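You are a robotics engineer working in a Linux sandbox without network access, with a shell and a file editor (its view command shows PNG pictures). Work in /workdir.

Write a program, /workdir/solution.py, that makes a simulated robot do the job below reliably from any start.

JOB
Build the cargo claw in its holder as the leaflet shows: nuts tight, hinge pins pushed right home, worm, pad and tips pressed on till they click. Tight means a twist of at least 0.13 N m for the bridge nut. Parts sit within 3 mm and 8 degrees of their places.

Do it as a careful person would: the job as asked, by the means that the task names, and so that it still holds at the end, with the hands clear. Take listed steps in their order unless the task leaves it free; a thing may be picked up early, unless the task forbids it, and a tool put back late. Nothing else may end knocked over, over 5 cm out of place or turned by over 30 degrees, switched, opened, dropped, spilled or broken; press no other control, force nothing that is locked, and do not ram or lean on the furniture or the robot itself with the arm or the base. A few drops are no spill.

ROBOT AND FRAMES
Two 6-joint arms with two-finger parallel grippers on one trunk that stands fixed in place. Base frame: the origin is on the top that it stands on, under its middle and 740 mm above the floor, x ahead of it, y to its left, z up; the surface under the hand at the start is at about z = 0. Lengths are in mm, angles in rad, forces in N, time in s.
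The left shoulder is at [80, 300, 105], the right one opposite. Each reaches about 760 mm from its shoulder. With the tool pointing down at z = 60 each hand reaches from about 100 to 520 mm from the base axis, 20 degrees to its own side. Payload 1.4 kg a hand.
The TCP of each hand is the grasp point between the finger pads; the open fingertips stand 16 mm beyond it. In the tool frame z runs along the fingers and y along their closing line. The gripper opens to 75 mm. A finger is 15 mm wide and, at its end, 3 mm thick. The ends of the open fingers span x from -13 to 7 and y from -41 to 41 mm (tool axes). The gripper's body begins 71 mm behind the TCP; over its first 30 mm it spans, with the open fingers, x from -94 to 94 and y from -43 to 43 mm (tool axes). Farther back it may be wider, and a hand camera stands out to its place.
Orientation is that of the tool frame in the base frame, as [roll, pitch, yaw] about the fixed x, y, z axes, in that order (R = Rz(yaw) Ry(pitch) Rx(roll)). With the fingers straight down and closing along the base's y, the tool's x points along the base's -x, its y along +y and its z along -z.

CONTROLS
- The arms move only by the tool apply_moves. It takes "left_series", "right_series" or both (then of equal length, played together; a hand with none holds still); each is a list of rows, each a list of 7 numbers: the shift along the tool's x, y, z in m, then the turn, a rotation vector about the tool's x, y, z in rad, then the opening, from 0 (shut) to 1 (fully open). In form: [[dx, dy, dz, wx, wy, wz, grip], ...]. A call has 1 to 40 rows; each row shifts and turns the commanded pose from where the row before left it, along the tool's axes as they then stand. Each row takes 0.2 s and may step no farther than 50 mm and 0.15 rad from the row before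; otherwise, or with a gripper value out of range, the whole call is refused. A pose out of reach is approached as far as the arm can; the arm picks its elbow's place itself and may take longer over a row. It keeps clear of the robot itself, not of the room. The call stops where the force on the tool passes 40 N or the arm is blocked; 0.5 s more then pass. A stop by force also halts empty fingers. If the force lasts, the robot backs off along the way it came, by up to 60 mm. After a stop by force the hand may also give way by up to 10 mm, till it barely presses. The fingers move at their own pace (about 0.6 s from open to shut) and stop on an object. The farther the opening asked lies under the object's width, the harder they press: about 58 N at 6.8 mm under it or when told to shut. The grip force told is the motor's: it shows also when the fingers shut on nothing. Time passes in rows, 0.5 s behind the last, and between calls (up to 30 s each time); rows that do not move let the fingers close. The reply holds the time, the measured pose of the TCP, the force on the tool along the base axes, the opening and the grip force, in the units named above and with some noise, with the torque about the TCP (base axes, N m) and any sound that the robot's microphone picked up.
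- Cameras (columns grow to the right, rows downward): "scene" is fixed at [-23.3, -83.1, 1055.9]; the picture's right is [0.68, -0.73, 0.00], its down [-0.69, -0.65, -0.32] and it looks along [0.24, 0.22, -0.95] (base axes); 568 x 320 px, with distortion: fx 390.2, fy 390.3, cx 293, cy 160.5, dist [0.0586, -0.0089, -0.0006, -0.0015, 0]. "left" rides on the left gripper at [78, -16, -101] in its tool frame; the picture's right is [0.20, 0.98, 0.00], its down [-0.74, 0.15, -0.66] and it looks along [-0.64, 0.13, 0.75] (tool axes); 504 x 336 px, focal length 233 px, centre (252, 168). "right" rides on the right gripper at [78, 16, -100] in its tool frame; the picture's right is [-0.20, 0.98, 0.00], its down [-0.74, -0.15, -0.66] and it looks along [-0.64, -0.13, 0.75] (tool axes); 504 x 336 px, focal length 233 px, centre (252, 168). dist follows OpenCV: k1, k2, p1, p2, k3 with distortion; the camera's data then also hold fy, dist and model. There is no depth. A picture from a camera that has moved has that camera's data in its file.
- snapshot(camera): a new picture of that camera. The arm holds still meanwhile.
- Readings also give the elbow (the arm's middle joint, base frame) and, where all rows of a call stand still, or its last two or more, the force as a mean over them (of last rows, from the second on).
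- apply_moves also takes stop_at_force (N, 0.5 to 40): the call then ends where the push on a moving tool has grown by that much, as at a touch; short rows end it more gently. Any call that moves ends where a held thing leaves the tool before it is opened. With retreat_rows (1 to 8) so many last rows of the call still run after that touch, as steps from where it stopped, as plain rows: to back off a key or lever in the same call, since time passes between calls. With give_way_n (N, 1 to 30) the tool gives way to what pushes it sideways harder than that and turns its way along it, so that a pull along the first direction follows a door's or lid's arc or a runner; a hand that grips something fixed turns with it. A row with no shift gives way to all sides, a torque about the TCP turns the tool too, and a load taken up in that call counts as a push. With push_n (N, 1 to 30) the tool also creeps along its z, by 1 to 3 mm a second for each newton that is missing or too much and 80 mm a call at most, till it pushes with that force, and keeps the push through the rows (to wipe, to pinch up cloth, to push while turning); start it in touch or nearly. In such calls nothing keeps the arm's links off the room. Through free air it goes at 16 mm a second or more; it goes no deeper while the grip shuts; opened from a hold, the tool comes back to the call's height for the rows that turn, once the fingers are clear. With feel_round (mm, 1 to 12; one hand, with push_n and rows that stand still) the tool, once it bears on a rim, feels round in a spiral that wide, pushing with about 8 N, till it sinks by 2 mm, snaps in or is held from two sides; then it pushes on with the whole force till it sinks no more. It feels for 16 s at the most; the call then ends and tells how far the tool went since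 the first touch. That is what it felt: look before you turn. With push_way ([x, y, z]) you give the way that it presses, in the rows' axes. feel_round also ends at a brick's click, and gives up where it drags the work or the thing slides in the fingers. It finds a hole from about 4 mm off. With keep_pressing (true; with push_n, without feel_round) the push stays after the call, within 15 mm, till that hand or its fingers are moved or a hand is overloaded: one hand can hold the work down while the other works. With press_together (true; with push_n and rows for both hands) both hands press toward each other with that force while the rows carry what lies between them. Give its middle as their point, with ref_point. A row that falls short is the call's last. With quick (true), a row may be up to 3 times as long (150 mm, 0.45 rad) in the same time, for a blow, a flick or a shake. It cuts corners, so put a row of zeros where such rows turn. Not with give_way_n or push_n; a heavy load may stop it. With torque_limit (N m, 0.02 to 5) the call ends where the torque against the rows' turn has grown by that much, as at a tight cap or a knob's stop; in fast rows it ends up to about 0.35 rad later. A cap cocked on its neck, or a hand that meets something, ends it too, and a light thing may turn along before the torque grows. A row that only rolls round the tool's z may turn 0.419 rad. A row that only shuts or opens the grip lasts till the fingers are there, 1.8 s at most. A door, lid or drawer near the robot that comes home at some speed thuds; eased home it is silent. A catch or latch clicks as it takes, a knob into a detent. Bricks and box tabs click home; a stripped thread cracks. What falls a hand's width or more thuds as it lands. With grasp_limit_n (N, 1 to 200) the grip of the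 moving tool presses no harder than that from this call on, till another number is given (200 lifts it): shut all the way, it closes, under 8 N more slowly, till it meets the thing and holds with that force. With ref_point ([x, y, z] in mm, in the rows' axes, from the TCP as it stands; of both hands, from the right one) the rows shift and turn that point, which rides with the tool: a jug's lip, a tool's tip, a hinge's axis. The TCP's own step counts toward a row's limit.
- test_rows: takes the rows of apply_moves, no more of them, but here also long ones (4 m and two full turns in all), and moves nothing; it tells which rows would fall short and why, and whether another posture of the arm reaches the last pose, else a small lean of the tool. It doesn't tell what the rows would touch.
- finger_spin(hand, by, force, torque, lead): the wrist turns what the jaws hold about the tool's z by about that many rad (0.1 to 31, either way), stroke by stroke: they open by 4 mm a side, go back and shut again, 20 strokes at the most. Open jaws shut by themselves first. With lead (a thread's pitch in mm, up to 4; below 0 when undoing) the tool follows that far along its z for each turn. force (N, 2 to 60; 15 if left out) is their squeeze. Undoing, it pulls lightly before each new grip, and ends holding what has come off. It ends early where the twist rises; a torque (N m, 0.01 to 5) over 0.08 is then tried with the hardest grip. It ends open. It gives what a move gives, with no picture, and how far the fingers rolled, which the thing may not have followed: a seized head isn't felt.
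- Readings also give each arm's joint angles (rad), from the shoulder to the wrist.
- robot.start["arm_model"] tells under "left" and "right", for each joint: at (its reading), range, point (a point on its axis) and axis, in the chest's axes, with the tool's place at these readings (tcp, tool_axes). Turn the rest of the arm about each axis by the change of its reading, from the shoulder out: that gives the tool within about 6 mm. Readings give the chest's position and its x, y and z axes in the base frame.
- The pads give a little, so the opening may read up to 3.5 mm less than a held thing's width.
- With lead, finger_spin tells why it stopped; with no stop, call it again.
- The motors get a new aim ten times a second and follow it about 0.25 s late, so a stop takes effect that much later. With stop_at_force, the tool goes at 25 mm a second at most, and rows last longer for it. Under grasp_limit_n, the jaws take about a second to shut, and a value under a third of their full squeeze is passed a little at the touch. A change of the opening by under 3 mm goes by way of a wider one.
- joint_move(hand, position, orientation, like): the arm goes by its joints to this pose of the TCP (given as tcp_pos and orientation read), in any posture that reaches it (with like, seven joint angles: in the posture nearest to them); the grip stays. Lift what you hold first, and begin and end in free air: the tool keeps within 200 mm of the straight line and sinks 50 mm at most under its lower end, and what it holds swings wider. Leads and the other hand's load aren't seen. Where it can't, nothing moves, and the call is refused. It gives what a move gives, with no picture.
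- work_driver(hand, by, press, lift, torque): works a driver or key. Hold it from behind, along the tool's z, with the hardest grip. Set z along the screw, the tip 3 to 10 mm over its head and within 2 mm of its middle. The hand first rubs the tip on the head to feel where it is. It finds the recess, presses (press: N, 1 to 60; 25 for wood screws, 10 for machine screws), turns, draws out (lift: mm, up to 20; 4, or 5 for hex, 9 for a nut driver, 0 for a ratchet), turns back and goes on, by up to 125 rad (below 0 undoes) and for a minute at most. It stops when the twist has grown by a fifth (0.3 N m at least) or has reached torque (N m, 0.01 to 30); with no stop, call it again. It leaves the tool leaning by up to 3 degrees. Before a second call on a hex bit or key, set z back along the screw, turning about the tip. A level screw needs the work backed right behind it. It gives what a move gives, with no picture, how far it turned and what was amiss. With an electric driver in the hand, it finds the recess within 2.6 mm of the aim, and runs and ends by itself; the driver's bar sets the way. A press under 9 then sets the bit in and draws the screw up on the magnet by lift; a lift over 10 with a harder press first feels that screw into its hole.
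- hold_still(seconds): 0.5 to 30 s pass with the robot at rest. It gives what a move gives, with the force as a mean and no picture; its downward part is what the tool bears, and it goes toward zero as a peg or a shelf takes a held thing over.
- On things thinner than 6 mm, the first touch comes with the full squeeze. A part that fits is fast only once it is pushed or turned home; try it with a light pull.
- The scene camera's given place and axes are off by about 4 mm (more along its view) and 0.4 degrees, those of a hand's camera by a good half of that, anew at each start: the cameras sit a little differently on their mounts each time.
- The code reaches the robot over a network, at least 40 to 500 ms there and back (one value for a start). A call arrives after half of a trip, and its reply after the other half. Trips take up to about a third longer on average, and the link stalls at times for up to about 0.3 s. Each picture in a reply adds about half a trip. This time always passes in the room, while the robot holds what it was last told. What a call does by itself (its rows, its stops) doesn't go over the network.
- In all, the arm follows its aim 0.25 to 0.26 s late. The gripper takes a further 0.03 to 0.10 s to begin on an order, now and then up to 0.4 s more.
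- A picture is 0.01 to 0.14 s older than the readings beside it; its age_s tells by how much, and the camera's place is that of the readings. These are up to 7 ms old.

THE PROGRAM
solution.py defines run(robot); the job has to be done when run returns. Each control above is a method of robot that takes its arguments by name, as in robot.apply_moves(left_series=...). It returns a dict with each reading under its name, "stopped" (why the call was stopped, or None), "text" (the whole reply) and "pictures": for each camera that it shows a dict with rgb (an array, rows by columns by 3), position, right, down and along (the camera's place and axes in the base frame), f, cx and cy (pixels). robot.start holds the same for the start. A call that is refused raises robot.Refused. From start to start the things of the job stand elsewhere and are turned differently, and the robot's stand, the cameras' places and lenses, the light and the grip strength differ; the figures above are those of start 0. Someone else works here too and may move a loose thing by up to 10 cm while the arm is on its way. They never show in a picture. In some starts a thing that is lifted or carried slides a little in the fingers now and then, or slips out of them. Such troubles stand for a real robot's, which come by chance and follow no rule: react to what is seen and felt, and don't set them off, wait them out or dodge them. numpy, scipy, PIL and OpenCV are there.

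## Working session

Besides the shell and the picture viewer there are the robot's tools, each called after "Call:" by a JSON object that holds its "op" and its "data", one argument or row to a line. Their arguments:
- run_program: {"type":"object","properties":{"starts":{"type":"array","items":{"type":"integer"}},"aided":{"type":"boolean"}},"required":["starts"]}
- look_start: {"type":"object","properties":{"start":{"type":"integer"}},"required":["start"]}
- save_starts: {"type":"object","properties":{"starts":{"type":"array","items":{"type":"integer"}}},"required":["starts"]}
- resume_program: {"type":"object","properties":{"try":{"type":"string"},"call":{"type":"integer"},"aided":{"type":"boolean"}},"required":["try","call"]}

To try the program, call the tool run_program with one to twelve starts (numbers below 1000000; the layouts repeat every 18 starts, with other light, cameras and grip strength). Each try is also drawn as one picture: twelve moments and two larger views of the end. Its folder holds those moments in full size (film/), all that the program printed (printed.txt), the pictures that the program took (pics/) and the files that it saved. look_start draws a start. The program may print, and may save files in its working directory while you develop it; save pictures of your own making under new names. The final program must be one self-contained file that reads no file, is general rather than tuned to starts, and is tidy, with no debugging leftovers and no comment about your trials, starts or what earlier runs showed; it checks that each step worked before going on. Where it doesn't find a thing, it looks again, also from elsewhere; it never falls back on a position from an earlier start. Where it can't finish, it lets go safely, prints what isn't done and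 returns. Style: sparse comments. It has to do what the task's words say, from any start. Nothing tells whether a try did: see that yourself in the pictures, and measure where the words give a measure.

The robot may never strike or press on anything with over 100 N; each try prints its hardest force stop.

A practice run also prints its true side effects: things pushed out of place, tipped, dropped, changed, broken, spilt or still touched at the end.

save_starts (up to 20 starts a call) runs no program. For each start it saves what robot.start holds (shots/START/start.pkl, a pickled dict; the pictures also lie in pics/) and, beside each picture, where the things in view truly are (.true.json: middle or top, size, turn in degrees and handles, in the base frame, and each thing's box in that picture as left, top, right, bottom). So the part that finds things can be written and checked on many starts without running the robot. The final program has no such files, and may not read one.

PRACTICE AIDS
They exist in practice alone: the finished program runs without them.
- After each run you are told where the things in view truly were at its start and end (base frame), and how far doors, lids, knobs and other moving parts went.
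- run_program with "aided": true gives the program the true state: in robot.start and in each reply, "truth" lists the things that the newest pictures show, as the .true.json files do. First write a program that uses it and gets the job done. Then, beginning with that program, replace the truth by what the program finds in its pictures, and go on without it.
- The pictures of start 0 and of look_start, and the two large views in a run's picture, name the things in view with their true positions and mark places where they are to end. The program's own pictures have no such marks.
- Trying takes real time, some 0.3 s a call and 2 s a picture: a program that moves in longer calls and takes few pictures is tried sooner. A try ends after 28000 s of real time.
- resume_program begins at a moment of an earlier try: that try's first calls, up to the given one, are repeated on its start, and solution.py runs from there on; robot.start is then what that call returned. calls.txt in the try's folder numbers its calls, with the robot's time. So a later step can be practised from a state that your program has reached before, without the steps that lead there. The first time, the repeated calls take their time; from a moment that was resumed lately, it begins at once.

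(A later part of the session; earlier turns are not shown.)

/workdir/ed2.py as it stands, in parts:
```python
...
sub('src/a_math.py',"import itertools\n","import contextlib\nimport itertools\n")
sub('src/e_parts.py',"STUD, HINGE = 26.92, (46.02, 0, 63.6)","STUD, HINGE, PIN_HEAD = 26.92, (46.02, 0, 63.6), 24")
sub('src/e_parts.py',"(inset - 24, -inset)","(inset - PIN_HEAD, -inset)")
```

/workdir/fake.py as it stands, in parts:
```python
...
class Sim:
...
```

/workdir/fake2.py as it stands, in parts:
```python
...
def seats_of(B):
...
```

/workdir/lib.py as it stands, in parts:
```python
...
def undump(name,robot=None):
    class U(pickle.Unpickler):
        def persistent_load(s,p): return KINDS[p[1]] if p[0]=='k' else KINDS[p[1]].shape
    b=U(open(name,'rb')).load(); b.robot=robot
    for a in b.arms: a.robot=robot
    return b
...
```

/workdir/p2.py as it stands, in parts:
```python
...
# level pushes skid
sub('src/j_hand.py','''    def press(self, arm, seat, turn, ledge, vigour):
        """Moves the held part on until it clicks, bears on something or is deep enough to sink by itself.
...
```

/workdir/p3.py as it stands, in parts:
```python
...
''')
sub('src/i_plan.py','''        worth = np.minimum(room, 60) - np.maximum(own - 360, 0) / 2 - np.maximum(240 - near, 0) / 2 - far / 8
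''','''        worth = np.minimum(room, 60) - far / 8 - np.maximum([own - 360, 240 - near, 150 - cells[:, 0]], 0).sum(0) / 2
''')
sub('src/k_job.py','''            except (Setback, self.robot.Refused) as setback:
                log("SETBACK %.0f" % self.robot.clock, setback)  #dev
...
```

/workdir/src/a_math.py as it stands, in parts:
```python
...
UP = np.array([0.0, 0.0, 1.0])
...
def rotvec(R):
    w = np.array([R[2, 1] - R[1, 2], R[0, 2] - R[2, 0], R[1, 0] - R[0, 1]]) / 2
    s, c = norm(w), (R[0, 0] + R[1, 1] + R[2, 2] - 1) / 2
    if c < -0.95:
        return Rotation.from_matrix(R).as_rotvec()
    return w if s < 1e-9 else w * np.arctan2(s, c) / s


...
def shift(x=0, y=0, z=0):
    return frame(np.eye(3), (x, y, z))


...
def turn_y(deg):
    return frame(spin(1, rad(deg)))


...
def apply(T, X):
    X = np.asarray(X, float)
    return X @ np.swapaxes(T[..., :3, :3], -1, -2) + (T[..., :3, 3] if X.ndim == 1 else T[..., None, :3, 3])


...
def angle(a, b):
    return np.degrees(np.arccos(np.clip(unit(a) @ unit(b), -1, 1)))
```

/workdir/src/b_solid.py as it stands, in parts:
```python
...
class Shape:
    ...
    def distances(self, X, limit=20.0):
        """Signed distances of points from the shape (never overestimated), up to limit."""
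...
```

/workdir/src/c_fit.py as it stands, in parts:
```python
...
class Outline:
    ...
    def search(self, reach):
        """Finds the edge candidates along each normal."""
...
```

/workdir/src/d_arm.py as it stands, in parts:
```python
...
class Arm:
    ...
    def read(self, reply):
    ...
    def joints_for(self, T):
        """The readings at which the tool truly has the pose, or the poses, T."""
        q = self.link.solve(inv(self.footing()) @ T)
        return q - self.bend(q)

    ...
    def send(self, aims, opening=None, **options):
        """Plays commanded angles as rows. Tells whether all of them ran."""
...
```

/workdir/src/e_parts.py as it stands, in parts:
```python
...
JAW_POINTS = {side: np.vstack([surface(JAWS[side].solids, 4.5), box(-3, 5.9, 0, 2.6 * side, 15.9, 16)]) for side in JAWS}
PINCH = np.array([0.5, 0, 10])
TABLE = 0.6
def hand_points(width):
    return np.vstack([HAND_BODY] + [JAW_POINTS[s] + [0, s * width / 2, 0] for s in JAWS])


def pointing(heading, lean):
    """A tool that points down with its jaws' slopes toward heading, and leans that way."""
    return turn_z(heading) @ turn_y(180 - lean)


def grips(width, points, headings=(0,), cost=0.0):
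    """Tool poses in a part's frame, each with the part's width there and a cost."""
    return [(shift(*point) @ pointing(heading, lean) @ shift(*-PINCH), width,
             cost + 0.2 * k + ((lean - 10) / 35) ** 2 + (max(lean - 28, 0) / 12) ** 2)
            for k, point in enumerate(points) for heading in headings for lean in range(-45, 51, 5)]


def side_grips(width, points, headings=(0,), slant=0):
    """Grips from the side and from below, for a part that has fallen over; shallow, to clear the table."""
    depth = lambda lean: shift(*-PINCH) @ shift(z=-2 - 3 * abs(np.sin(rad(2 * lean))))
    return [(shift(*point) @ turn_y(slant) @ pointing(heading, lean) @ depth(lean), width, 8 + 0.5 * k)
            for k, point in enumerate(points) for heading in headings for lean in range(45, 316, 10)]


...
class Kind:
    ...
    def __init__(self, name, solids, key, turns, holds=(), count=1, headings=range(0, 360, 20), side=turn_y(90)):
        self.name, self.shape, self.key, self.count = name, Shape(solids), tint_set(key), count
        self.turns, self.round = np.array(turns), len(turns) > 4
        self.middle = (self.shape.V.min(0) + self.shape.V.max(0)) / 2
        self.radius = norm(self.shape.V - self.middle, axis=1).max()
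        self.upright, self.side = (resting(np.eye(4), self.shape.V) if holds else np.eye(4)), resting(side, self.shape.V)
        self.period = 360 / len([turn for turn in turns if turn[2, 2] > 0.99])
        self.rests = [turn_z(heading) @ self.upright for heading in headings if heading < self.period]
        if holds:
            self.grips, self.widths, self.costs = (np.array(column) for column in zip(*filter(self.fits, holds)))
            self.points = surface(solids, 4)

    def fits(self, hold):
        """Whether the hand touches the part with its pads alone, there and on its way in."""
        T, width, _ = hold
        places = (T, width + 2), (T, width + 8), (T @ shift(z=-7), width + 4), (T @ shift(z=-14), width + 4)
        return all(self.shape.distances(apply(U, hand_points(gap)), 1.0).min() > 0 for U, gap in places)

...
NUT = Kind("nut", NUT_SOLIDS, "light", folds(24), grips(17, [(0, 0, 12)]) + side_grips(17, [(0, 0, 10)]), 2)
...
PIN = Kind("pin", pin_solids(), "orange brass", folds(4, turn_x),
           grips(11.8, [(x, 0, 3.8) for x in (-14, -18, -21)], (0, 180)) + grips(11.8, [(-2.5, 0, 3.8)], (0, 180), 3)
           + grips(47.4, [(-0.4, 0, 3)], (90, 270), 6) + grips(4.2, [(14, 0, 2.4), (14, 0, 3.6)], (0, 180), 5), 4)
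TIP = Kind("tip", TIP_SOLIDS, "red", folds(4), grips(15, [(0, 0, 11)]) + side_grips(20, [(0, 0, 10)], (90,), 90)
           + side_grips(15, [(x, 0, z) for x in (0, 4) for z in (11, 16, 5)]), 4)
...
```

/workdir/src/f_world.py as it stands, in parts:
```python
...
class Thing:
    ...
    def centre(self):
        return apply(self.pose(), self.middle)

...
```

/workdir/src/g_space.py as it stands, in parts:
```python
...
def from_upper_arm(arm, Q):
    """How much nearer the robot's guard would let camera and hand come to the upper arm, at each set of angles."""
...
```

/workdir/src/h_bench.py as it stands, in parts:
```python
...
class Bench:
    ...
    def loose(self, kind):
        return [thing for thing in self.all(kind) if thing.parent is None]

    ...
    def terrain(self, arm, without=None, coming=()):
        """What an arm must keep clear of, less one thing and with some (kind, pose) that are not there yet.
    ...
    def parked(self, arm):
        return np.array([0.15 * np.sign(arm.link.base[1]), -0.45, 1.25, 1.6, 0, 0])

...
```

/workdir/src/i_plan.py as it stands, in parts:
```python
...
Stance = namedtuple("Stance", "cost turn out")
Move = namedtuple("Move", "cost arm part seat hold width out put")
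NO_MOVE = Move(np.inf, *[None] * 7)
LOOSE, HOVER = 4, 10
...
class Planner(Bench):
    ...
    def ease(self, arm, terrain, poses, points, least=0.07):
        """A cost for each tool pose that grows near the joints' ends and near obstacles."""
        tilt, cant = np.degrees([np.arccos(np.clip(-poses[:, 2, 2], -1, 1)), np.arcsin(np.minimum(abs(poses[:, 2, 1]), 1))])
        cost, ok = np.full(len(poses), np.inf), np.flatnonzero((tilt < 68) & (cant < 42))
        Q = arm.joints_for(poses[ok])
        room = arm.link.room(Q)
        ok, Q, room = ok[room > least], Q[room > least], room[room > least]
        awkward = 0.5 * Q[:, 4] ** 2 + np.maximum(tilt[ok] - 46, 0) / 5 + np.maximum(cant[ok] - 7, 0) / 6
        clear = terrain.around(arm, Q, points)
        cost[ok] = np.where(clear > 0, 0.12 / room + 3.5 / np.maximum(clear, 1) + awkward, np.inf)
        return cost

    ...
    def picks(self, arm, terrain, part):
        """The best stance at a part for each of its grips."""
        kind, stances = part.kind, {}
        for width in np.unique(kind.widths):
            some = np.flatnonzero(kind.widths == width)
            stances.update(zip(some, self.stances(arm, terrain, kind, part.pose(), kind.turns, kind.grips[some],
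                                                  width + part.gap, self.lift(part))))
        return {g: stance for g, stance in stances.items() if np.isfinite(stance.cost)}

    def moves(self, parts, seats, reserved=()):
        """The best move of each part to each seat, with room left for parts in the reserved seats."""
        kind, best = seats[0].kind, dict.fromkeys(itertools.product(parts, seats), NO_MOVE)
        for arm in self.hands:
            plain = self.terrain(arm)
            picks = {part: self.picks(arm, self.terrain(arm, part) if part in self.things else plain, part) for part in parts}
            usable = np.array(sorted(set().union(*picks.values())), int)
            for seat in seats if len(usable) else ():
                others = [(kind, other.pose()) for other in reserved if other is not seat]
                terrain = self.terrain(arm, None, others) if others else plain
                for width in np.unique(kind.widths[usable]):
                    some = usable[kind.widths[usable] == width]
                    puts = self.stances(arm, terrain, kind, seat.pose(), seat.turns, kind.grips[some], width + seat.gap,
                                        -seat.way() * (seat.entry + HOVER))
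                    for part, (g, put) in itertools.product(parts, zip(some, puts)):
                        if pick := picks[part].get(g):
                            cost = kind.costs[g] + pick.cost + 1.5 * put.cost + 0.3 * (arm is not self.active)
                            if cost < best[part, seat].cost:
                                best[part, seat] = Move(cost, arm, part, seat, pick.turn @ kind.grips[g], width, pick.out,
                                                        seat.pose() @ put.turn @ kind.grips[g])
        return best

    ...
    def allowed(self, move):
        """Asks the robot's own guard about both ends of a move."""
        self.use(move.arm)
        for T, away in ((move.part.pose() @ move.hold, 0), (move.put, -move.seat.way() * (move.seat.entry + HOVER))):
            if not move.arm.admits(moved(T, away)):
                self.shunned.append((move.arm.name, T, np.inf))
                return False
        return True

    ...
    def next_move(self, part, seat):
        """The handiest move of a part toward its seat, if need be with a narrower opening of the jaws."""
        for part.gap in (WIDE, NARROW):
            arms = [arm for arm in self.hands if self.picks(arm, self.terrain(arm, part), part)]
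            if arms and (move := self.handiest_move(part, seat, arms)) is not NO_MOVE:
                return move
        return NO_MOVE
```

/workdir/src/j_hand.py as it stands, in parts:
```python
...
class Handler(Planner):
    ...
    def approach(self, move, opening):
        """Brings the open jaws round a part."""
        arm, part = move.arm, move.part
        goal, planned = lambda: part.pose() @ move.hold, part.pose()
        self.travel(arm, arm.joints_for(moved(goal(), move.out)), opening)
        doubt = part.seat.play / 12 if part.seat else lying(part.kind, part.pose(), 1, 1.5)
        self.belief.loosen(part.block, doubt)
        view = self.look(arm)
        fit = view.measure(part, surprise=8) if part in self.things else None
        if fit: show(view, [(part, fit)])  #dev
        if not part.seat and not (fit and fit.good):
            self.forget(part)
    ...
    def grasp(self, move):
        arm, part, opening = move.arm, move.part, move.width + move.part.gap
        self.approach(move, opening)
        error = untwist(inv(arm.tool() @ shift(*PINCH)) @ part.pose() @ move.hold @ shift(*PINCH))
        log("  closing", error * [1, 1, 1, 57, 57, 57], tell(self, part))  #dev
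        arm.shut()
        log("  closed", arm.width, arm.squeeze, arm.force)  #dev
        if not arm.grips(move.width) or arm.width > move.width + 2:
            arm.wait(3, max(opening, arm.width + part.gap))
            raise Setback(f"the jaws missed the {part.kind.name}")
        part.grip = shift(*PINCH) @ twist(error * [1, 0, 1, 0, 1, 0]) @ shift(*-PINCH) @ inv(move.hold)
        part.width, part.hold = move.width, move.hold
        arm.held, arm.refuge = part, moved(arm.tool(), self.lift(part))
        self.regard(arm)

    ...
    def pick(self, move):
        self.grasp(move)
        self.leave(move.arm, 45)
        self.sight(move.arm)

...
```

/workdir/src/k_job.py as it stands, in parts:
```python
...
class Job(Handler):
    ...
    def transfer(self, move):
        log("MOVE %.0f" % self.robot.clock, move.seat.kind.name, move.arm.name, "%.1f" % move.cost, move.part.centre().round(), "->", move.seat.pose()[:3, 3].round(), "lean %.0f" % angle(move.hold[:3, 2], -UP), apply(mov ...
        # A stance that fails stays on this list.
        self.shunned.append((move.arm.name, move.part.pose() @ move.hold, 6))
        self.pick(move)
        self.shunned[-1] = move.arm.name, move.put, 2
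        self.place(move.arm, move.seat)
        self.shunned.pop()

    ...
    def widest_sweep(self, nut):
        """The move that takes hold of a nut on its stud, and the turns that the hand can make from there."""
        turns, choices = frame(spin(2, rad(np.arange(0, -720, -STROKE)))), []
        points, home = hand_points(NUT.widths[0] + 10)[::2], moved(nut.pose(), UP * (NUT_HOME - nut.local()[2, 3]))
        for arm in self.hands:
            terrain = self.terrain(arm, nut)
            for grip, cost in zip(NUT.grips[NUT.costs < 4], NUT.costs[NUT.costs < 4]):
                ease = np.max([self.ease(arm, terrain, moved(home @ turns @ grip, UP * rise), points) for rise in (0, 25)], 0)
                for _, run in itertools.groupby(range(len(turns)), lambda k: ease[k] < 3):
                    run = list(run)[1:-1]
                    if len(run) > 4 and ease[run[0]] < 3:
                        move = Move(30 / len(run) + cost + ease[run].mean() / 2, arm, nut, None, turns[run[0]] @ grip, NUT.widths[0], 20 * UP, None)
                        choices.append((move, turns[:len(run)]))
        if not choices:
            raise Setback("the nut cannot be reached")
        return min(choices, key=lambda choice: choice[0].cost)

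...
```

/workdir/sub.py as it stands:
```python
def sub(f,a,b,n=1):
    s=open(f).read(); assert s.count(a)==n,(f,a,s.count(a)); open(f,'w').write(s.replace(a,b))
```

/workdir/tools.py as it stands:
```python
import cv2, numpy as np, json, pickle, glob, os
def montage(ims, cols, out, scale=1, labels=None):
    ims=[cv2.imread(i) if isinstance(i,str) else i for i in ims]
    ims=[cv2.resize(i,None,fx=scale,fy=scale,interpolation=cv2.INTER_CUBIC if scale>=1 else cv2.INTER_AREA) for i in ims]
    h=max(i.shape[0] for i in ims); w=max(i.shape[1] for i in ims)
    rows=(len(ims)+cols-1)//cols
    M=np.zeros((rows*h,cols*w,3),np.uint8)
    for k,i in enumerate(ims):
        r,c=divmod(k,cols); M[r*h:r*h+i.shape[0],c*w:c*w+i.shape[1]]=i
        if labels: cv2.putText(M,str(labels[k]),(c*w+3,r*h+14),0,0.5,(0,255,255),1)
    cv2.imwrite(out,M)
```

```bash
cd /workdir; cat > p1.py <<'E'
from sub import sub
f='src/e_parts.py'
sub(f,'''def grips(width, points, headings=(0,), cost=0.0):
    """Tool poses in a part's frame, each with the part's width there and a cost."""
    return [(shift(*point) @ pointing(heading, lean) @ shift(*-PINCH), width,
             cost + 0.2 * k + ((lean - 10) / 35) ** 2 + (max(lean - 28, 0) / 12) ** 2)
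            for k, point in enumerate(points) for heading in headings for lean in range(-45, 51, 5)]
''','''def grips(width, points, headings=(0,), cost=0.0, skews=(0,)):
    """Tool poses in a part's frame, each with the pose in which the jaws shut, the part's width there and a cost.
    Jaws that shut askew turn the part square to them."""
    pose = lambda point, heading, lean: shift(*point) @ pointing(heading, lean) @ shift(*-PINCH)
    return [(pose(point, heading, lean), pose(point, heading + turn, lean), width,
             cost + 0.2 * k + abs(turn) / 10 + ((lean - 10) / 35) ** 2 + (max(lean - 28, 0) / 12) ** 2)
            for k, point in enumerate(points) for heading in headings for turn in skews for lean in range(-45, 51, 5)]
''')
sub(f,'''    return [(shift(*point) @ turn_y(slant) @ pointing(heading, lean) @ depth(lean), width, 8 + 0.5 * k)
            for k, point in enumerate(points) for heading in headings for lean in range(45, 316, 10)]
''','''    return [(T := shift(*point) @ turn_y(slant) @ pointing(heading, lean) @ depth(lean), T, width, 8 + 0.5 * k)
            for k, point in enumerate(points) for heading in headings for lean in range(45, 316, 10)]
''')
sub(f,"self.grips, self.widths, self.costs = (np","self.grips, self.reaches, self.widths, self.costs = (np")
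sub(f,'''        T, width, _ = hold
''','''        T, _, width, _ = hold
''')
sub(f,'''grips(4.2, [(14, 0, 2.4), (14, 0, 3.6)], (0, 180), 5), 4)''','''grips(4.2, [(14, 0, 2.4), (14, 0, 3.6)], (0, 180), 5)
           + grips(4.2, [(15, 0, 3.2)], (0,), 5, (-35, -20, 20, 35)), 4)''')
sub(f,'''PINCH = np.array([0.5, 0, 10])''','''PINCH, HEEL = np.array([0.5, 0, 10]), np.array([-90, 0, -52])''')
f='src/i_plan.py'
sub(f,'"cost arm part seat hold width out put")\nNO_MOVE = Move(np.inf, *[None] * 7)','"cost arm part seat hold reach width out put")\nNO_MOVE = Move(np.inf, *[None] * 8)')
sub(f,"np.flatnonzero((tilt < 68) & (cant < 42))","np.flatnonzero((tilt < 68) & (cant < 42) & (apply(poses, HEEL)[:, 2] > 2))")
sub(f,"part.pose(), kind.turns, kind.grips[some],\n","part.pose(), kind.turns, kind.reaches[some],\n")
sub(f,'''pick.turn @ kind.grips[g], width, pick.out,
                                                        seat.pose() @ put.turn @ kind.grips[g])''','''pick.turn @ kind.grips[g], pick.turn @ kind.reaches[g],
                                                        width, pick.out, seat.pose() @ put.turn @ kind.grips[g])''')
sub(f,"((move.part.pose() @ move.hold, 0)","((move.part.pose() @ move.reach, 0)")
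f='src/j_hand.py'
sub(f,"lambda: part.pose() @ move.hold, part.pose()","lambda: part.pose() @ move.reach, part.pose()")
sub(f,"@ part.pose() @ move.hold @ shift(*PINCH))","@ part.pose() @ move.reach @ shift(*PINCH))")
f='src/k_job.py'
sub(f,"move.part.pose() @ move.hold, 6))","move.part.pose() @ move.reach, 6))")
sub(f,'''                        move = Move(30 / len(run) + cost + ease[run].mean() / 2, arm, nut, None, turns[run[0]] @ grip, NUT.widths[0], 20 * UP, None)
''','''                        hold, effort = turns[run[0]] @ grip, 30 / len(run) + cost + ease[run].mean() / 2
                        move = Move(effort, arm, nut, None, hold, hold, NUT.widths[0], 20 * UP, None)
''')
E
python p1.py; sed -n 1,60p src/a_math.py; cat > t40.py <<'E'
import sys; ARG=sys.argv[1:]; sys.argv=sys.argv[:1]
from fake import *
import fake
exec(open('fake2.py').read().split("def recover")[0].split("SEAT={}")[1])
lib.log=lambda *a:None
for run,f,n in (('023_start44','bench776.pkl',8),('021_start22','bench1061.pkl',4),('021_start18',sorted(os.path.basename(x) for x in glob.glob('runs/021_start18/bench8*.pkl'))[0],0)):
    B=fake.B=undump(f'runs/{run}/{f}',Sim(n)); B.shunned=[]; B.ghosts=[]
    for a in B.arms: a.held=None; a.read=lambda r:None; a.send([B.parked(a)],12)
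    S=seats_of(B)['pin']
    for part in B.loose(PIN):
        t=time.time(); m=B.next_move(part,S[0]); print(run,part.centre().round(),'%.1f'%m.cost,m.arm and m.arm.name,m.width,m.seat and m.seat.pose()[:3,3].round(),m.arm and apply(m.hold,PINCH),m.arm and (np.degrees(rotvec(m.reach[:3,:3]@m.hold[:3,:3].T)).round(),angle((part.pose()@m.reach)[:3,2],-UP),from_upper_arm(m.arm,m.arm.joints_for(part.pose()@m.reach)[None])),part.gap,'%.0fs'%(time.time()-t),flush=True)
E
OMP_NUM_THREADS=1 python t40.py
```

```text
import contextlib
import itertools
import re
from collections import defaultdict, namedtuple
from functools import cached_property

import cv2
import numpy as np
from numpy.linalg import inv, norm
from scipy.ndimage import distance_transform_edt
from scipy.sparse.csgraph import dijkstra
from scipy.spatial import ConvexHull
from scipy.spatial.transform import Rotation

cv2.setNumThreads(1)
rad = np.radians
UP = np.array([0.0, 0.0, 1.0])


# ---------------------------------------------------------------- frames

def skew(v):
    return np.array([[0, -v[2], v[1]], [v[2], 0, -v[0]], [-v[1], v[0], 0]], float)


def rot(v):
    t = norm(v)
    if t < 1e-12:
        return np.eye(3)
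    K = skew(np.asarray(v) / t)
    return np.eye(3) + np.sin(t) * K + (1 - np.cos(t)) * K @ K


def rotvec(R):
    w = np.array([R[2, 1] - R[1, 2], R[0, 2] - R[2, 0], R[1, 0] - R[0, 1]]) / 2
    s, c = norm(w), (R[0, 0] + R[1, 1] + R[2, 2] - 1) / 2
    if c < -0.95:
        return Rotation.from_matrix(R).as_rotvec()
    return w if s < 1e-9 else w * np.arctan2(s, c) / s


def frame(R, p=(0, 0, 0)):
    T = np.zeros(np.broadcast_shapes(np.shape(R)[:-2], np.shape(p)[:-1]) + (4, 4))
    T[..., :3, :3], T[..., :3, 3], T[..., 3, 3] = R, p, 1
    return T


def shift(x=0, y=0, z=0):
    return frame(np.eye(3), (x, y, z))


def spin(axis, a):
    """Rotations about a coordinate axis, for one angle or many."""
    R, i, j = np.zeros(np.shape(a) + (3, 3)), (axis + 1) % 3, (axis + 2) % 3
    R[..., axis, axis] = 1
    R[..., i, i] = R[..., j, j] = np.cos(a)
    R[..., j, i], R[..., i, j] = np.sin(a), -np.sin(a)
    return R


023_start44 [162. 191.   6.] 8.7 left 11.8 [368. 157.  64.] [-18.    0.    3.8] (array([0., 0., 0.]), np.float64(9.999638957129946), array([31.76])) 14 1s
023_start44 [179. 431.   6.] 8.8 left 11.8 [368. 157.  64.] [-18.    0.    3.8] (array([0., 0., 0.]), np.float64(0.00012559471748722749), array([36.88])) 14 1s
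023_start44 [145. 282.   6.] 17.9 left 4.2 [305. -25.   6.] [15.   0.   3.2] (array([ 0., -0., 20.]), np.float64(9.999840682334726), array([17.18])) 14 15s
021_start22 [125. 236.   6.] 14.1 left 11.8 [285. 245.   6.] [-2.5  0.   3.8] (array([0., 0., 0.]), np.float64(19.999859910585023), array([19.89])) 14 14s
021_start18 [128.   5.   6.] 9.9 left 11.8 [195. -65.   6.] [-14.    0.    3.8] (array([0., 0., 0.]), np.float64(9.99999937982408), array([110.98])) 14 12s
021_start18 [219. 477.   6.] 9.9 left 11.8 [165.  95.   6.] [-14.    0.    3.8] (array([0., 0., 0.]), np.float64(5.000003852100826), array([62.34])) 14 10s
```

```bash
cd /workdir; cat > t43.py <<'E'
from lib import *
B=undump('runs/023_start44/bench776.pkl'); B.shunned=[]; B.ghosts=[]
a=B.arms[0]; part=[p for p in B.loose(PIN) if abs(p.centre()[1]-282)<5][0]; print(part.pose())
P=B.picks(a,B.terrain(a,part),part)
for g,s in sorted(P.items(),key=lambda x:x[1].cost+PIN.costs[x[0]]):
    T=part.pose()@s.turn@PIN.reaches[g]; q=a.joints_for(T); print('%.1f %.1f'%(s.cost,PIN.costs[g]),PIN.widths[g],'lean %.0f'%np.degrees(np.arcsin(T[2,0])),q,from_upper_arm(a,q[None]),apply(T,a.lens[:3,3]),a.link.points(q)[1], 'self %.1f'%PIN.shape.distances(apply(s.turn@PIN.reaches[g],hand_points(PIN.widths[g]+14)),5.0).min())
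E
python t43.py
```

```text
[[  1.    -0.05  -0.   145.28]
 [  0.05   1.    -0.   281.94]
 [  0.     0.     1.     6.3 ]
 [  0.     0.     0.     1.  ]]
1.2 7.3 4.2 lean 10 [ 0.07 -0.32  2.32  1.25  0.08 -0.3 ] [17.82] [113.5  245.67 131.06] [ -2.66 295.54 355.8 ] self 4.1
1.6 7.5 4.2 lean 15 [ 0.1  -0.21  2.28  1.27  0.11 -0.26] [16.14] [123.47 249.86 135.61] [ 24.71 296.54 363.24] self 4.1
2.0 7.2 4.2 lean 5 [ 0.04 -0.43  2.36  1.24  0.06 -0.33] [14.6] [103.94 241.65 125.59] [-29.66 296.68 345.23] self 4.2
1.7 7.7 4.2 lean 20 [ 0.12 -0.11  2.25  1.29  0.12 -0.23] [15.45] [133.77 254.18 139.19] [ 51.99 299.1  367.65] self 4.0
1.7 8.0 4.2 lean 25 [ 0.14 -0.    2.21  1.31  0.14 -0.21] [15.61] [144.31 258.61 141.79] [ 78.84 302.77 369.15] self 3.9
1.6 8.3 4.2 lean 30 [ 0.16  0.1   2.17  1.34  0.15 -0.18] [16.46] [155.03 263.11 143.38] [104.97 307.2  367.93] self 3.9
1.3 8.7 4.2 lean 35 [ 0.17  0.19  2.13  1.37  0.16 -0.16] [17.78] [165.83 267.65 143.95] [130.18 312.11 364.17] self 3.9
1.2 9.0 4.2 lean 15 [ 0.23 -0.25  2.31  1.27  0.14 -0.39] [18.8] [133.22 241.45 135.61] [ 14.92 289.44 360.66] self 1.6
1.0 9.2 4.2 lean 20 [ 0.27 -0.15  2.28  1.28  0.16 -0.35] [24.88] [142.04 248.3  139.19] [ 41.46 295.04 366.21] self 1.3
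0.9 9.5 4.2 lean 25 [ 0.29 -0.05  2.24  1.3   0.18 -0.31] [29.42] [151.08 255.3  141.79] [ 67.63 302.37 368.88] self 1.1
3.5 7.1 4.2 lean -0 [-0.01 -0.54  2.39  1.24  0.03 -0.38] [8.17] [ 94.84 237.83 119.24] [-55.65 300.69 331.58] self 4.4
0.9 9.8 4.2 lean 30 [ 0.32  0.06  2.21  1.32  0.2  -0.28] [28.15] [160.26 262.43 143.38] [ 93.13 310.87 368.74] self 1.0
1.0 10.2 4.2 lean 35 [ 0.33  0.16  2.17  1.35  0.21 -0.25] [27.45] [169.52 269.6  143.95] [117.73 320.1  365.95] self 1.2
2.3 8.8 4.2 lean 10 [ 0.19 -0.36  2.34  1.26  0.11 -0.44] [12.82] [124.67 234.83 131.06] [-11.59 286.27 352.23] self 1.7
6.2 6.7 4.2 lean 35 [-0.05  0.22  2.1   1.38  0.09 -0.05] [4.7] [159.36 266.61 143.15] [138.74 296.47 362.54] self 5.0
4.3 8.7 4.2 lean 5 [ 0.14 -0.47  2.37  1.25  0.07 -0.49] [7.01] [116.47 228.47 125.59] [-37.51 286.36 341.03] self 1.9
6.3 6.9 4.2 lean 35 [-0.05  0.22  2.09  1.38  0.09 -0.05] [4.68] [159.36 266.61 144.35] [137.84 296.51 362.75] self 5.0
12.4 6.3 4.2 lean 30 [-0.05  0.13  2.14  1.35  0.08 -0.06] [0.64] [147.65 266.03 142.58] [113.44 297.35 367.03] self 5.0
12.4 6.5 4.2 lean 30 [-0.05  0.12  2.14  1.35  0.08 -0.06] [0.68] [147.65 266.03 143.78] [112.56 297.39 367.14] self 5.0
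```

```bash
cd /workdir; sed -i 's/5, (-35, -20, 20, 35))/5, (-28, -18, 18, 28))/' src/e_parts.py; for k in finger bush bridge nut servo; do echo $k; grep -h -B2 "released [0-9]* $k" runs/0{19,21,23}_*/log.txt | grep check | awk '{print $2}' | sort -n | tr '\n' ' ' | cut -c1-330; echo; done; grep -h -B6 "released [0-9]* finger" runs/0{19,21,23}_*/log.txt | grep "learnt" | awk '{print $NF}' | tr -d ']' | sort -n | tail -20 | tr '\n' ' '; echo; python - <<'E'
import glob,re
for f in sorted(glob.glob('/workdir/runs/02[13]_*/log.txt')):
    L=open(f).read().split('\n'); out=[]; cur=None
    for l in L:
        if l.startswith('MOVE'): cur=[l.split()[2],re.search(r'lean (\d+)',l)[1],l.split()[3][0],0]; out.append(cur)
        elif l.startswith('  aligned') and cur: cur[3]+=1
    print(f[14:25],' '.join('%s%s:%d'%(c[2],c[1],c[3]) for c in out if c[0]=='finger' and c[3]),'| pins',' '.join('%d'%c[3] for c in out if c[0]=='pin' and c[3]),'| tips',' '.join('%d'%c[3] for c in out if c[0]=='tip' and c[3]),'|',' '.join('%s:%d'%(c[0],c[3]) for c in out if c[0] not in('finger','pin','tip') and c[3]>1))
E
```

```text
finger
0.28 0.30 0.57 0.61 0.62 0.62 0.63 0.63 0.63 0.64 0.64 0.64 0.65 0.65 0.66 0.66 0.67 0.67 0.67 0.67 0.67 0.69 0.69 0.69 0.69 0.69 0.70 0.70 0.70 0.70 0.71 0.71 0.71 0.71 0.72 0.72 0.72 0.72 0.72 0.72 0.72 0.72 0.72 0.72 0.72 0.73 0.73 0.73 0.73 0.73 0.73 0.73 0.73 0.73 0.74 0.74 0.74 0.74 0.75 0.75 0.75 0.75 0.75 0.76 0.76 0.76 

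bush
0.74 0.76 0.76 0.77 0.78 0.78 0.78 0.79 0.79 0.80 0.80 0.80 0.80 0.80 0.81 0.81 0.81 0.81 0.82 0.83 0.83 0.83 0.84 

bridge
0.73 0.74 0.74 0.74 0.74 0.75 0.76 0.76 0.76 0.76 0.77 0.77 0.77 0.78 0.78 0.78 0.79 0.79 0.79 0.79 0.79 0.79 0.80 

nut
0.75 0.78 0.79 0.79 0.79 0.79 0.80 0.80 0.80 0.80 0.80 0.80 0.81 0.81 0.81 0.81 0.81 0.81 0.81 0.82 0.82 0.82 0.82 0.82 0.82 0.82 0.82 0.83 0.83 0.83 0.83 0.83 0.84 0.84 0.84 0.84 0.84 0.84 0.84 0.84 0.85 0.85 0.85 0.86 0.87 

servo
0.28 0.39 0.43 0.45 0.50 0.50 0.51 0.52 0.53 0.54 0.54 0.55 0.55 0.55 0.55 0.56 0.56 0.56 0.56 0.56 0.57 0.58 0.58 0.58 0.59 0.60 0.61 0.63 

         0.06 0.15 0.19 0.24 0.35 0.38 0.38 0.42 0.57 1.21 2.16 
021_start18 l10:2 l5:1 l20:3 l20:1 | pins 1 1 1 10 | tips  | servo:3 bridge:2
021_start19  | pins  | tips  | servo:3 worm:18 worm:18 worm:18 worm:18 worm:18 worm:18 worm:18
021_start21  | pins  | tips  | servo:3
021_start22 r25:1 l10:1 l25:1 l20:1 | pins 1 1 1 | tips 2 1 1 1 | worm:2 bridge:2
021_start24 r20:2 r25:1 r20:2 r30:1 | pins 1 1 1 1 | tips 3 1 1 1 | servo:2
021_start26 l10:1 r25:2 l20:2 l20:1 | pins 1 | tips 1 2 2 1 | worm:2
021_start27 l10:1 l40:5 r20:1 l25:1 | pins 1 2 18 16 | tips  | servo:5 bridge:13
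021_start28 l30:2 r20:1 r25:1 r30:2 | pins 1 2 1 2 | tips 1 1 2 1 | 
021_start29 l20:8 r20:1 r35:1 l35:1 | pins 1 1 7 1 | tips 2 1 1 1 | worm:3
021_start30  | pins  | tips  | servo:3 bridge:4
021_start33 l25:1 r20:1 r40:1 l35:2 | pins 1 1 7 1 | tips 1 1 1 1 | servo:2 bridge:3
021_start35 l25:2 r25:1 r20:1 l35:2 | pins 1 1 8 2 | tips 1 2 1 2 | servo:2
023_start36 l25:1 l0:1 l20:2 l20:2 | pins 1 1 1 3 | tips 2 2 2 1 | 
023_start37 r25:1 r20:1 r20:1 r20:2 | pins 1 1 1 1 | tips 1 11 2 4 | servo:2 bridge:3
023_start38 l25:1 r20:2 r30:1 r25:1 | pins 1 2 1 1 | tips 2 1 2 1 | bridge:2
023_start39 r20:1 r40:18 r20:1 l25:1 l25:1 | pins 1 2 1 1 | tips 2 18 15 | 
023_start41 l20:1 r20:2 r35:1 l25:1 | pins 1 1 1 1 | tips 2 1 5 1 | servo:2 bridge:3
023_start43 l25:1 r20:2 l35:2 r30:1 | pins 1 1 1 1 | tips 3 1 4 1 | servo:2
023_start44 l15:1 r25:1 l20:1 l20:1 | pins 1 | tips 1 18 18 | servo:2 bridge:3
023_start45 l20:2 l40:1 r20:2 l25:1 | pins 1 1 1 1 | tips 2 1 2 1 | servo:2
023_start48 l25:1 r25:1 l30:1 r30:2 | pins 1 3 1 1 | tips 2 1 1 1 | servo:2 bridge:3
023_start49 r30:2 r20:1 l35:1 l25:1 | pins 1 1 2 2 | tips 1 2 2 1 | bridge:2
023_start50 l20:2 r20:1 r35:1 l30:2 | pins 3 1 1 1 | tips 1 1 1 2 | servo:2 worm:2 pad:2
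023_start52 l25:2 r25:1 l35:4 r30:1 | pins 1 1 1 1 | tips 1 2 3 1 | servo:2
```

```bash
cd /workdir; W=160 ./lg 023_start37 "DONE.*pins" 300 "align |nudge|advance|twisted|stroke|fallen|travel|glimpse|spot|pressed|learnt|hidden" | sed -n '8,120p'
```

```text
 relay 
 relay 
 relay 
 relay 
 relay 23.4 inf 17.6 22.8 23.4 24.8 24.7 23.2 
MOVE 1697 tip right 17.6 451 -460 6 -> 195 -502 8 lean 105 0 -3.3 15.0 -7.7 -0.8 21.3 
 #211 tip:0.7/1.1 
 #212 tip:0.7/4.4 
 closing 0.2 0.7 0.7 -0.7 1.0 -0.5 true 448 -462 8 yaw -167.0 z 0.0 15.0 
 closed 14.3 54.1 0.5 0.2 0 
 #213 tip:0.7/4.4 16.1 -0.1 -0.4 
 carry 3.1 -1 0.0 1.9 1.3 0.3 1.9 15 20.0 8.1 1.0 20.9 
 #214 tip:0.7/4.0 16.2 -0.1 -0.6 
 down -1.8 1.4 4.5 -0.3 0.4 6 
 #215 tip:0.8/1.3 
 released 1736 tip True 0.4 0.5 -0.6 -2.2 0.2 0.9 true 180 -503 8 yaw 14.0 z 0.0 15.0 
CHECKPOINT 1003 1735.7 cpu 157
FOUND 1753 tip 0.8 False 183.2 -506.3 7.3 -0.9 -0.2 -0.0 0.2 -0.9 0.0 true 180 -503 8 yaw 14.0 z 0.0 15.0 
 costs 3.0 3.1 2.9 2.9 2.9 3.0 2.8 2.8 4.7 4.8 4.5 4.5 15.8 12.8 15.8 12.7 
 relay 14.3 14.3 14.7 
MOVE 1753 tip right 14.3 183 -506 7 -> 185 -95 1 lean 55 0 3.9 13.7 -11.9 -1.9 16.3 
 #220 tip:0.8/1.0 
 #221 tip:0.8/1.8 
 closing 0.5 -0.3 0.6 0.7 0.0 0.2 true 180 -503 8 yaw 14.0 z 0.0 15.0 
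 closed 13.9 54.5 0.1 0.6 -0.7 
 #222 tip:0.8/1.9 9.6 -0.0 11.5 
SETBACK 1776 the tip cannot be seated as it is held
 carry 1.3 -1.6 0.1 2.1 1.1 -0.6 1.2 10 0.0 -11.3 -3.0 16.7 
 #223 tip:0.8/2.0 holder:0.5/2.3 9.7 -0.1 11.4 
 down 0.1 2.3 4.1 -2.7 0.2 4.7 
 #224 tip:0.8/1.3 holder:0.4/1.3! 
 released 1786 tip True 0.1 0.2 0.2 1.1 0.4 -1.5 true 178 -507 8 yaw 14.0 z 0.0 15.0 
FOUND 1803 tip 0.8 False 182.2 -511.5 6.3 -0.9 -0.2 0.0 0.2 -0.9 0.1 true 178 -507 8 yaw 14.0 z 0.0 15.0 
 costs 3.0 3.1 2.9 2.9 2.9 3.0 2.8 2.8 4.7 4.8 4.5 4.5 15.6 14.1 15.8 14.0 
 relay 14.7 14.3 14.9 
MOVE 1803 tip right 14.3 182 -512 6 -> 185 -95 1 lean 55 0 3.9 13.7 -11.4 -1.5 16.7 
 #229 tip:0.8/1.3 
 #230 tip:0.8/1.5 
 closing 0.8 0 0.2 -0.3 0.4 0.0 true 178 -507 8 yaw 14.0 z 0.0 15.0 
 closed 14.3 53.8 -0.5 -0.6 0.1 
 #231 tip:0.8/3.1 9.6 -0.3 10.4 
SETBACK 1823 the tip cannot be seated as it is held
 carry 1.3 -1.6 0.1 2.1 1.1 -0.6 1.2 10 0.0 -11.7 -2.9 17.6 
 #232 tip:0.8/2.3 holder:0.5/2.9! 9.5 -0.4 10.2 
 down 1.1 4.6 4.4 -1.6 0.1 3.3 
 #233 tip:0.8/1.3 holder:0.7/2.0 holder:0.6/4.5! 
 released 1834 tip True 1.0 -0.2 2.4 0.6 1.1 -1.3 true 179 -508 8 yaw 15.0 z 0.0 15.0 
FOUND 1851 tip 0.8 False 182.5 -512.2 6.4 -0.9 -0.2 0.0 0.0 -0.1 -0.9 true 179 -508 8 yaw 15.0 z 0.0 15.0 
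 costs 3.0 3.1 2.9 2.9 2.9 3.0 2.8 2.8 4.7 4.8 4.5 4.5 15.6 14.1 15.8 14.0 
 relay 14.7 14.5 14.9 
MOVE 1851 tip right 14.5 183 -512 6 -> 185 -95 1 lean 55 -3.9 0 13.7 -11.3 -1.4 16.7 
 #238 tip:0.8/1.3 
 #239 tip:0.8/1.5 
 closing 1.2 0 0.4 -0.6 0.5 0.2 true 179 -508 8 yaw 15.0 z 0.0 15.0 
 closed 14.3 54.1 -0.1 1.1 -0.2 
 #240 tip:0.8/2.5 10.0 -0.1 10.9 
 carry 3.4 0.6 -0.1 2.1 1.0 -0.7 -1.3 10 20.0 7.1 -12.2 16.5 
 #241 tip:0.8/2.2 10.0 -0.1 10.8 
 down 0.8 2.1 2.5 -0.3 -2 7.6 
 #242 tip:0.8/1.3 
 released 1893 tip True -2.4 -0.3 0 0 0 -2.5 true 191 -92 10 yaw -60.0 z 0.0 20.0 
MOVE 1893 tip right 2.8 184 -93 11 -> 362 -401 141 lean 20 0 0 11 0 0 25.4 
 #243 tip:0.7/1.2 
 #244 tip:0.8/1.5 
 closing -0.7 0.7 -0.5 -0.4 -0.5 -0.0 true 191 -92 10 yaw -60.0 z 0.0 20.0 
 closed 13.9 54.0 -0.1 -0.3 0.2 
 #245 tip:0.7/2.1 2.0 0.1 9.8 
 carry 2.5 -0.3 0.1 1.1 1.6 -0.3 -1.1 21.2 10.0 0 0 26.8 
 #246 tip:0.7/1.1 holder:0.6/3.7! holder:0.6/2.1 finger:0.6/2.6 1.9 0.1 9.8 
 #247 tip:0.7/1.6 holder:0.7/1.6 finger:0.6/1.6 2.0 0.1 9.9 
 aligned 1923 0 0.2 0.2 13.6 0 0 true 362 -403 165 yaw -44.0 z 155.0 175.0 
 NOTE right heard: snap 
 check 0.7 0.7 -2.7
 #248 tip:0.7/2.7 holder:0.6/3.1 
 released 1935 tip True 0.1 0.2 0.0 -0.1 -0.0 0.0 true 363 -403 151 yaw -44.0 z 141.0 162.0 
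CHECKPOINT 1141 1935.4 cpu 189
 costs 3.1 3.1 2.9 2.9 3.0 2.8 4.7 4.8 4.5 
MOVE 1935 tip right 4.5 534 -675 11 -> 289 -404 141 lean 40 0 0 11 0 0 26.0 
 #249 tip:0.8/1.1 
 #250 tip:0.8/2.0 
 closing 0.8 0.0 0.4 0.5 0.4 -0.0 
 closed 13.9 53.6 -0.4 -0.4 0.3 
 #251 tip:0.7/1.6 6.9 0.0 9.1 
 carry 2.9 -0.7 -0.1 1.5 1.7 -0.7 -1.4 26.2 14.9 0 0 25.8 
 #252 tip:0.8/1.6 holder:0.6/2.8 finger:0.6/5.1! 6.9 0.0 9.3 
 #253 tip:0.7/1.3 holder:0.6/2.5 finger:0.7/5.5! 6.9 0.0 9.3 
 aligned 1963 0 0.4 0.1 14.6 0 0 
 #254 tip:0.8/1.3 holder:0.6/2.8 finger:0.7/6.0! 6.9 0 9.4 
 bearing -0.8 1.0 11.6 2.0 0.6 0.5 4.3 300.1 
 #255 tip:0.7/1.0 holder:0.7/1.9 finger:0.7/4.8! 6.7 -0.0 9.8 
 aligned 1971 1 -0.4 0.0 13.3 0 0 
 #256 tip:0.8/1.3 holder:0.5/2.9 finger:0.7/5.6! 6.7 -0.0 9.8 
 bearing -1.2 0.5 10.9 2.0 0.6 0.4 3.8 283 
 #257 tip:0.7/1.2 holder:0.6/1.9 finger:0.6/4.0! 6.8 -0.0 9.6 
 aligned 1976 2 -1.4 0.2 13.6 0 0 
 #258 tip:0.8/1.3 holder:0.6/2.3 finger:0.6/5.4! 6.8 -0.0 9.6 
 bearing -2.2 1.7 11.1 2.2 0.7 0.4 4.3 318.3 
 #259 tip:0.8/1.0 holder:0.6/1.5 finger:0.7/3.6! 6.9 0.0 9.5 
 aligned 1984 3 1.6 -0.3 13.4 0 0 
 #260 tip:0.8/1.3 holder:0.5/2.6 finger:0.7/5.5! 6.9 0.0 9.5 
 bearing 0.4 1.2 11.2 2.3 0.7 0.4 3.8 314.2 
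 #261 tip:0.7/1.2 holder:0.6/1.7 finger:0.7/3.6! 6.9 0.0 9.4 
 aligned 1991 4 -1.9 0.7 13.3 0 0 
 #262 tip:0.8/1.2 holder:0.6/2.3 finger:0.6/5.4! 6.9 0.0 9.4 
 bearing -2.1 2.4 10.9 2.4 0.8 0.3 4.9 323.2 
 #263 tip:0.7/0.8 holder:0.6/2.0 finger:0.7/3.1 7.0 0.0 9.2 
 aligned 1998 5 1.1 -0.1 13.3 0 0 
 #264 tip:0.8/0.9 holder:0.5/2.3 finger:0.7/6.9! 7.1 0.0 9.2 
 bearing -0.0 0.3 11.0 1.4 0.5 0.3 3.2 313.7 
 #265 tip:0.8/0.9 holder:0.6/1.3 finger:0.6/4.6! 7.1 0.0 9.1 
 #266 tip:0.7/1.0 holder:0.6/1.4 finger:0.7/4.4! 7.1 0.0 9.2 
 aligned 2010 6 -2.5 0.7 12.8 0 0 
 #267 tip:0.7/0.6 holder:0.6/2.4 finger:0.6/6.3! 7.1 0.0 9.1 
```

```bash
cd /workdir; grep -h -E "^SETBACK" runs/023_*/log.txt | grep -v -E "get round the pin" | sed -E 's/SETBACK [0-9]+ //' | sort | uniq -c | sort -rn; for s in 36 44; do grep -n -B7 -E "SETBACK.*(was stopped|get through)" runs/023_start$s/log.txt | grep -v -E "relay|costs" | sed -E 's/ +/ /g' | cut -c1-330; done
```

```text
     13 the arm was stopped on its way
      3 the tip slipped out
      3 the hand did not get through
      3 the finger slipped out
      2 the tip does not go in
      2 the tip cannot be seated as it is held
      2 the pin slipped out
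      2 the nut is not where it was
      2 the finger is not where it was
      1 the servo slipped out
      1 the pin has to be reached another way
      1 the pin cannot be made out in the hand
      1 the pad slipped out
      1 the pad is not where it was
      1 the pad has to be reached another way
      1 the finger does not go in
      1 the bush is not where it was
      1 the bridge slipped out
97- #37 bush:0.80/1.4 holder:0.74/1.1 
98- released 210 bush True [-0.08 0.06 -0.04 -0.01 -0.01 -0. ] ['true [325. 134. 79.] yaw -165.0 z [74.0, 84.0]']
99-CHECKPOINT 140 209.8 cpu 27
100-DONE 210 bush
101-MOVE 210 bridge left 5.8 [ 125. -172. 10.] -> [327. 134. 77.] lean 35 [0. 0. 9.8] [ 0. 0. 25.21]
102- travel left [2.5, 5.0]
103- NOTE left ["left hand out of reach, approached as far as the arm can: row 30 (row 30: the arm would meet the robot's body; short by 4.0 mm and 0.0 rad)", "stopped in row 30 (left hand): the arm was blocked (arm near the robot's body); the commanded pose is now the measured one"]
104:SETBACK 223 the arm was stopped on its way
105- travel left [10.0]
106-MOVE 231 bridge right 7.7 [ 125. -172. 10.] -> [327. 134. 77.] lean 35 [0. 0. 9.8] [ 0. 0. 25.21]
107- travel right [10.0]
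108- #38 bridge:0.75/0.5 
109- NOTE right ["right hand out of reach, approached as far as the arm can: row 3 (row 3: the arm would meet the robot's body; short by 5.0 mm and 0.0 rad)"]
110:SETBACK 240 the hand did not get through
--
539-MOVE 1141 pin left 12.6 [154. 367. 6.] -> [155. 75. 6.] lean 10 [-0.4 0. 3. ] [ 0. 0. 18.22]
540- travel left [1.0, 20.0, 5.0]
541- NOTE left ["left hand out of reach, approached as far as the arm can: row 3 (row 3: the arm would meet the robot's body; short by 13.0 mm and 0.0 rad)"]
542:SETBACK 1169 the arm was stopped on its way
--
877- nudge [ 0. 8.6 0. 0. -4.4 -8.3] [ -0.1 8.8 1.4 -3.2 -6.2 -12.9]
878- closing [ 0.36 0.04 -0.58 0. -0.12 0.2 ] ['true [284. -24. 10.] yaw 68.0 z [0.0, 20.0]']
879- closed 14.0 58.2 [-0.8 2. -0.3]
880- #196 tip:0.80/1.7 [ 3.61 -0.07 9.75]
881- carry 2.0 [-0.49 0.15 1.14 1.67 -0.34 -1.28] 26.2 14.982028098870984 [ 0. 0. 26.19]
882- travel left [5.0, 10.0]
883- NOTE left ['stopped in row 12 (left hand): the held thing left the tool; the commanded pose is now the measured one']
884:SETBACK 1669 the arm was stopped on its way
24- nudge [ 0. 5.6 0. 3.5 0. -5.8] [ 0.8 6.9 -0.1 7.6 -0.1 -3.5]
25- closing [-0.21 -0.69 -0.43 -0.05 -0.31 0.15] ['true [230. -77. 22.] yaw -151.0 z [0.0, 44.0]']
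26- closed 39.4 50.6 [-0.2 0. 2.1]
27- #18 servo:0.80/1.9 [ 14.6 -10.1 35.08]
28- carry 3.9 [-0.62 -0.1 1.64 1.19 -0.21 -0.54] 58 10.0 [ 0. 0. 22.7]
29- travel left [5.0, 10.0]
30- NOTE left ['stopped in row 9 (left hand): the held thing left the tool; the commanded pose is now the measured one']
31:SETBACK 113 the arm was stopped on its way
--
153- #42 worm:0.71/3.1 holder:0.73/1.3 
154- released 298 worm True [ 0.08 -0.16 0.08 0.08 0.04 -0. ] ['true [326. 133. 68.] yaw -13.0 z [52.0, 84.0]']
155-CHECKPOINT 166 298.3 cpu 36
156-DONE 298 worm
157-MOVE 298 bush left 4.1 [ 99. -150. 6.] -> [328. 133. 74.] lean 0 [0. 0. 9.5] [ 0. 0. 15.55]
158- travel left [10.0, 5.0]
159- NOTE left ["left hand out of reach, approached as far as the arm can: row 11 (row 11: the arm would meet the robot's body; short by 5.0 mm and 0.017 rad)"]
160:SETBACK 308 the arm was stopped on its way
161-MOVE 308 bush left 4.3 [ 99. -150. 6.] -> [328. 133. 74.] lean 5 [0. 0. 9.5] [ 0. 0. 15.83]
162- travel left [5.0]
163- #43 bush:0.85/0.6 
164- NOTE left ["left hand out of reach, approached as far as the arm can: row 2 (row 2: the arm would meet the robot's body; short by 5.0 mm and 0.017 rad)"]
165:SETBACK 316 the hand did not get through
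--
438- nudge [ 0. -2.4 0. 0. 6.9 0. ] [ 0.7 -2.2 -1.9 1.7 7.4 0.7]
439- closing [ 0.58 -0.28 0.28 -0.21 -0.65 -0.04] ['true [459. 284. 61.] yaw 31.0 z [10.0, 111.0]']
440- closed 11.2 49.9 [ 0.5 -0.4 -0.6]
441- #97 finger:0.72/2.4 [17.86 -0.17 39.18]
442- carry 3.2 [-1.22 0.26 1.5 1.35 -0.13 -1.7 ] 10 20.0 [ 0. 0. 75.25]
443- travel left [10.0, 5.0]
444- NOTE left ['stopped in row 13 (left hand): the held thing left the tool; the commanded pose is now the measured one']
445:SETBACK 1041 the arm was stopped on its way
--
1555- nudge [36.2 21.8 0. 0. 48.8 9.2] [29.8 14. 1.5 -3.1 38.3 8.7]
1556- align [-0.83 -1.42 14.98] [-2.75 0. ] 0.39 [-0.81 -0.05 -0.6 ] [-0.8 -1.3 -0.3]
1557- nudge [ 0. 10.2 0. 0. -5.8 0. ] [ 2.2 17.5 0.3 -3.5 -7.2 -1.4]
1558- align [-3.35 0.77 12.79] [-2.75 0. ] 0.83 [-1.01 -0.89 -1.08] [-0.2 -0.4 -1.3]
1559- aligned 2429 17 [-3.35 0.77 12.79] [0. 0.] ['true [289. 164. 121.] yaw -33.0 z [109.0, 133.0]']
1560- advance [ 0. 80.2 0. -63.4 14.5 0. ] [ 8.9 81.1 5.2 -60.1 34.4 -0. ]
1561- pressed True [-6.91 -0.45 4.98] [-0.6 -1.2 -0.7] False
1562:SETBACK 2432 the hand did not get through
```

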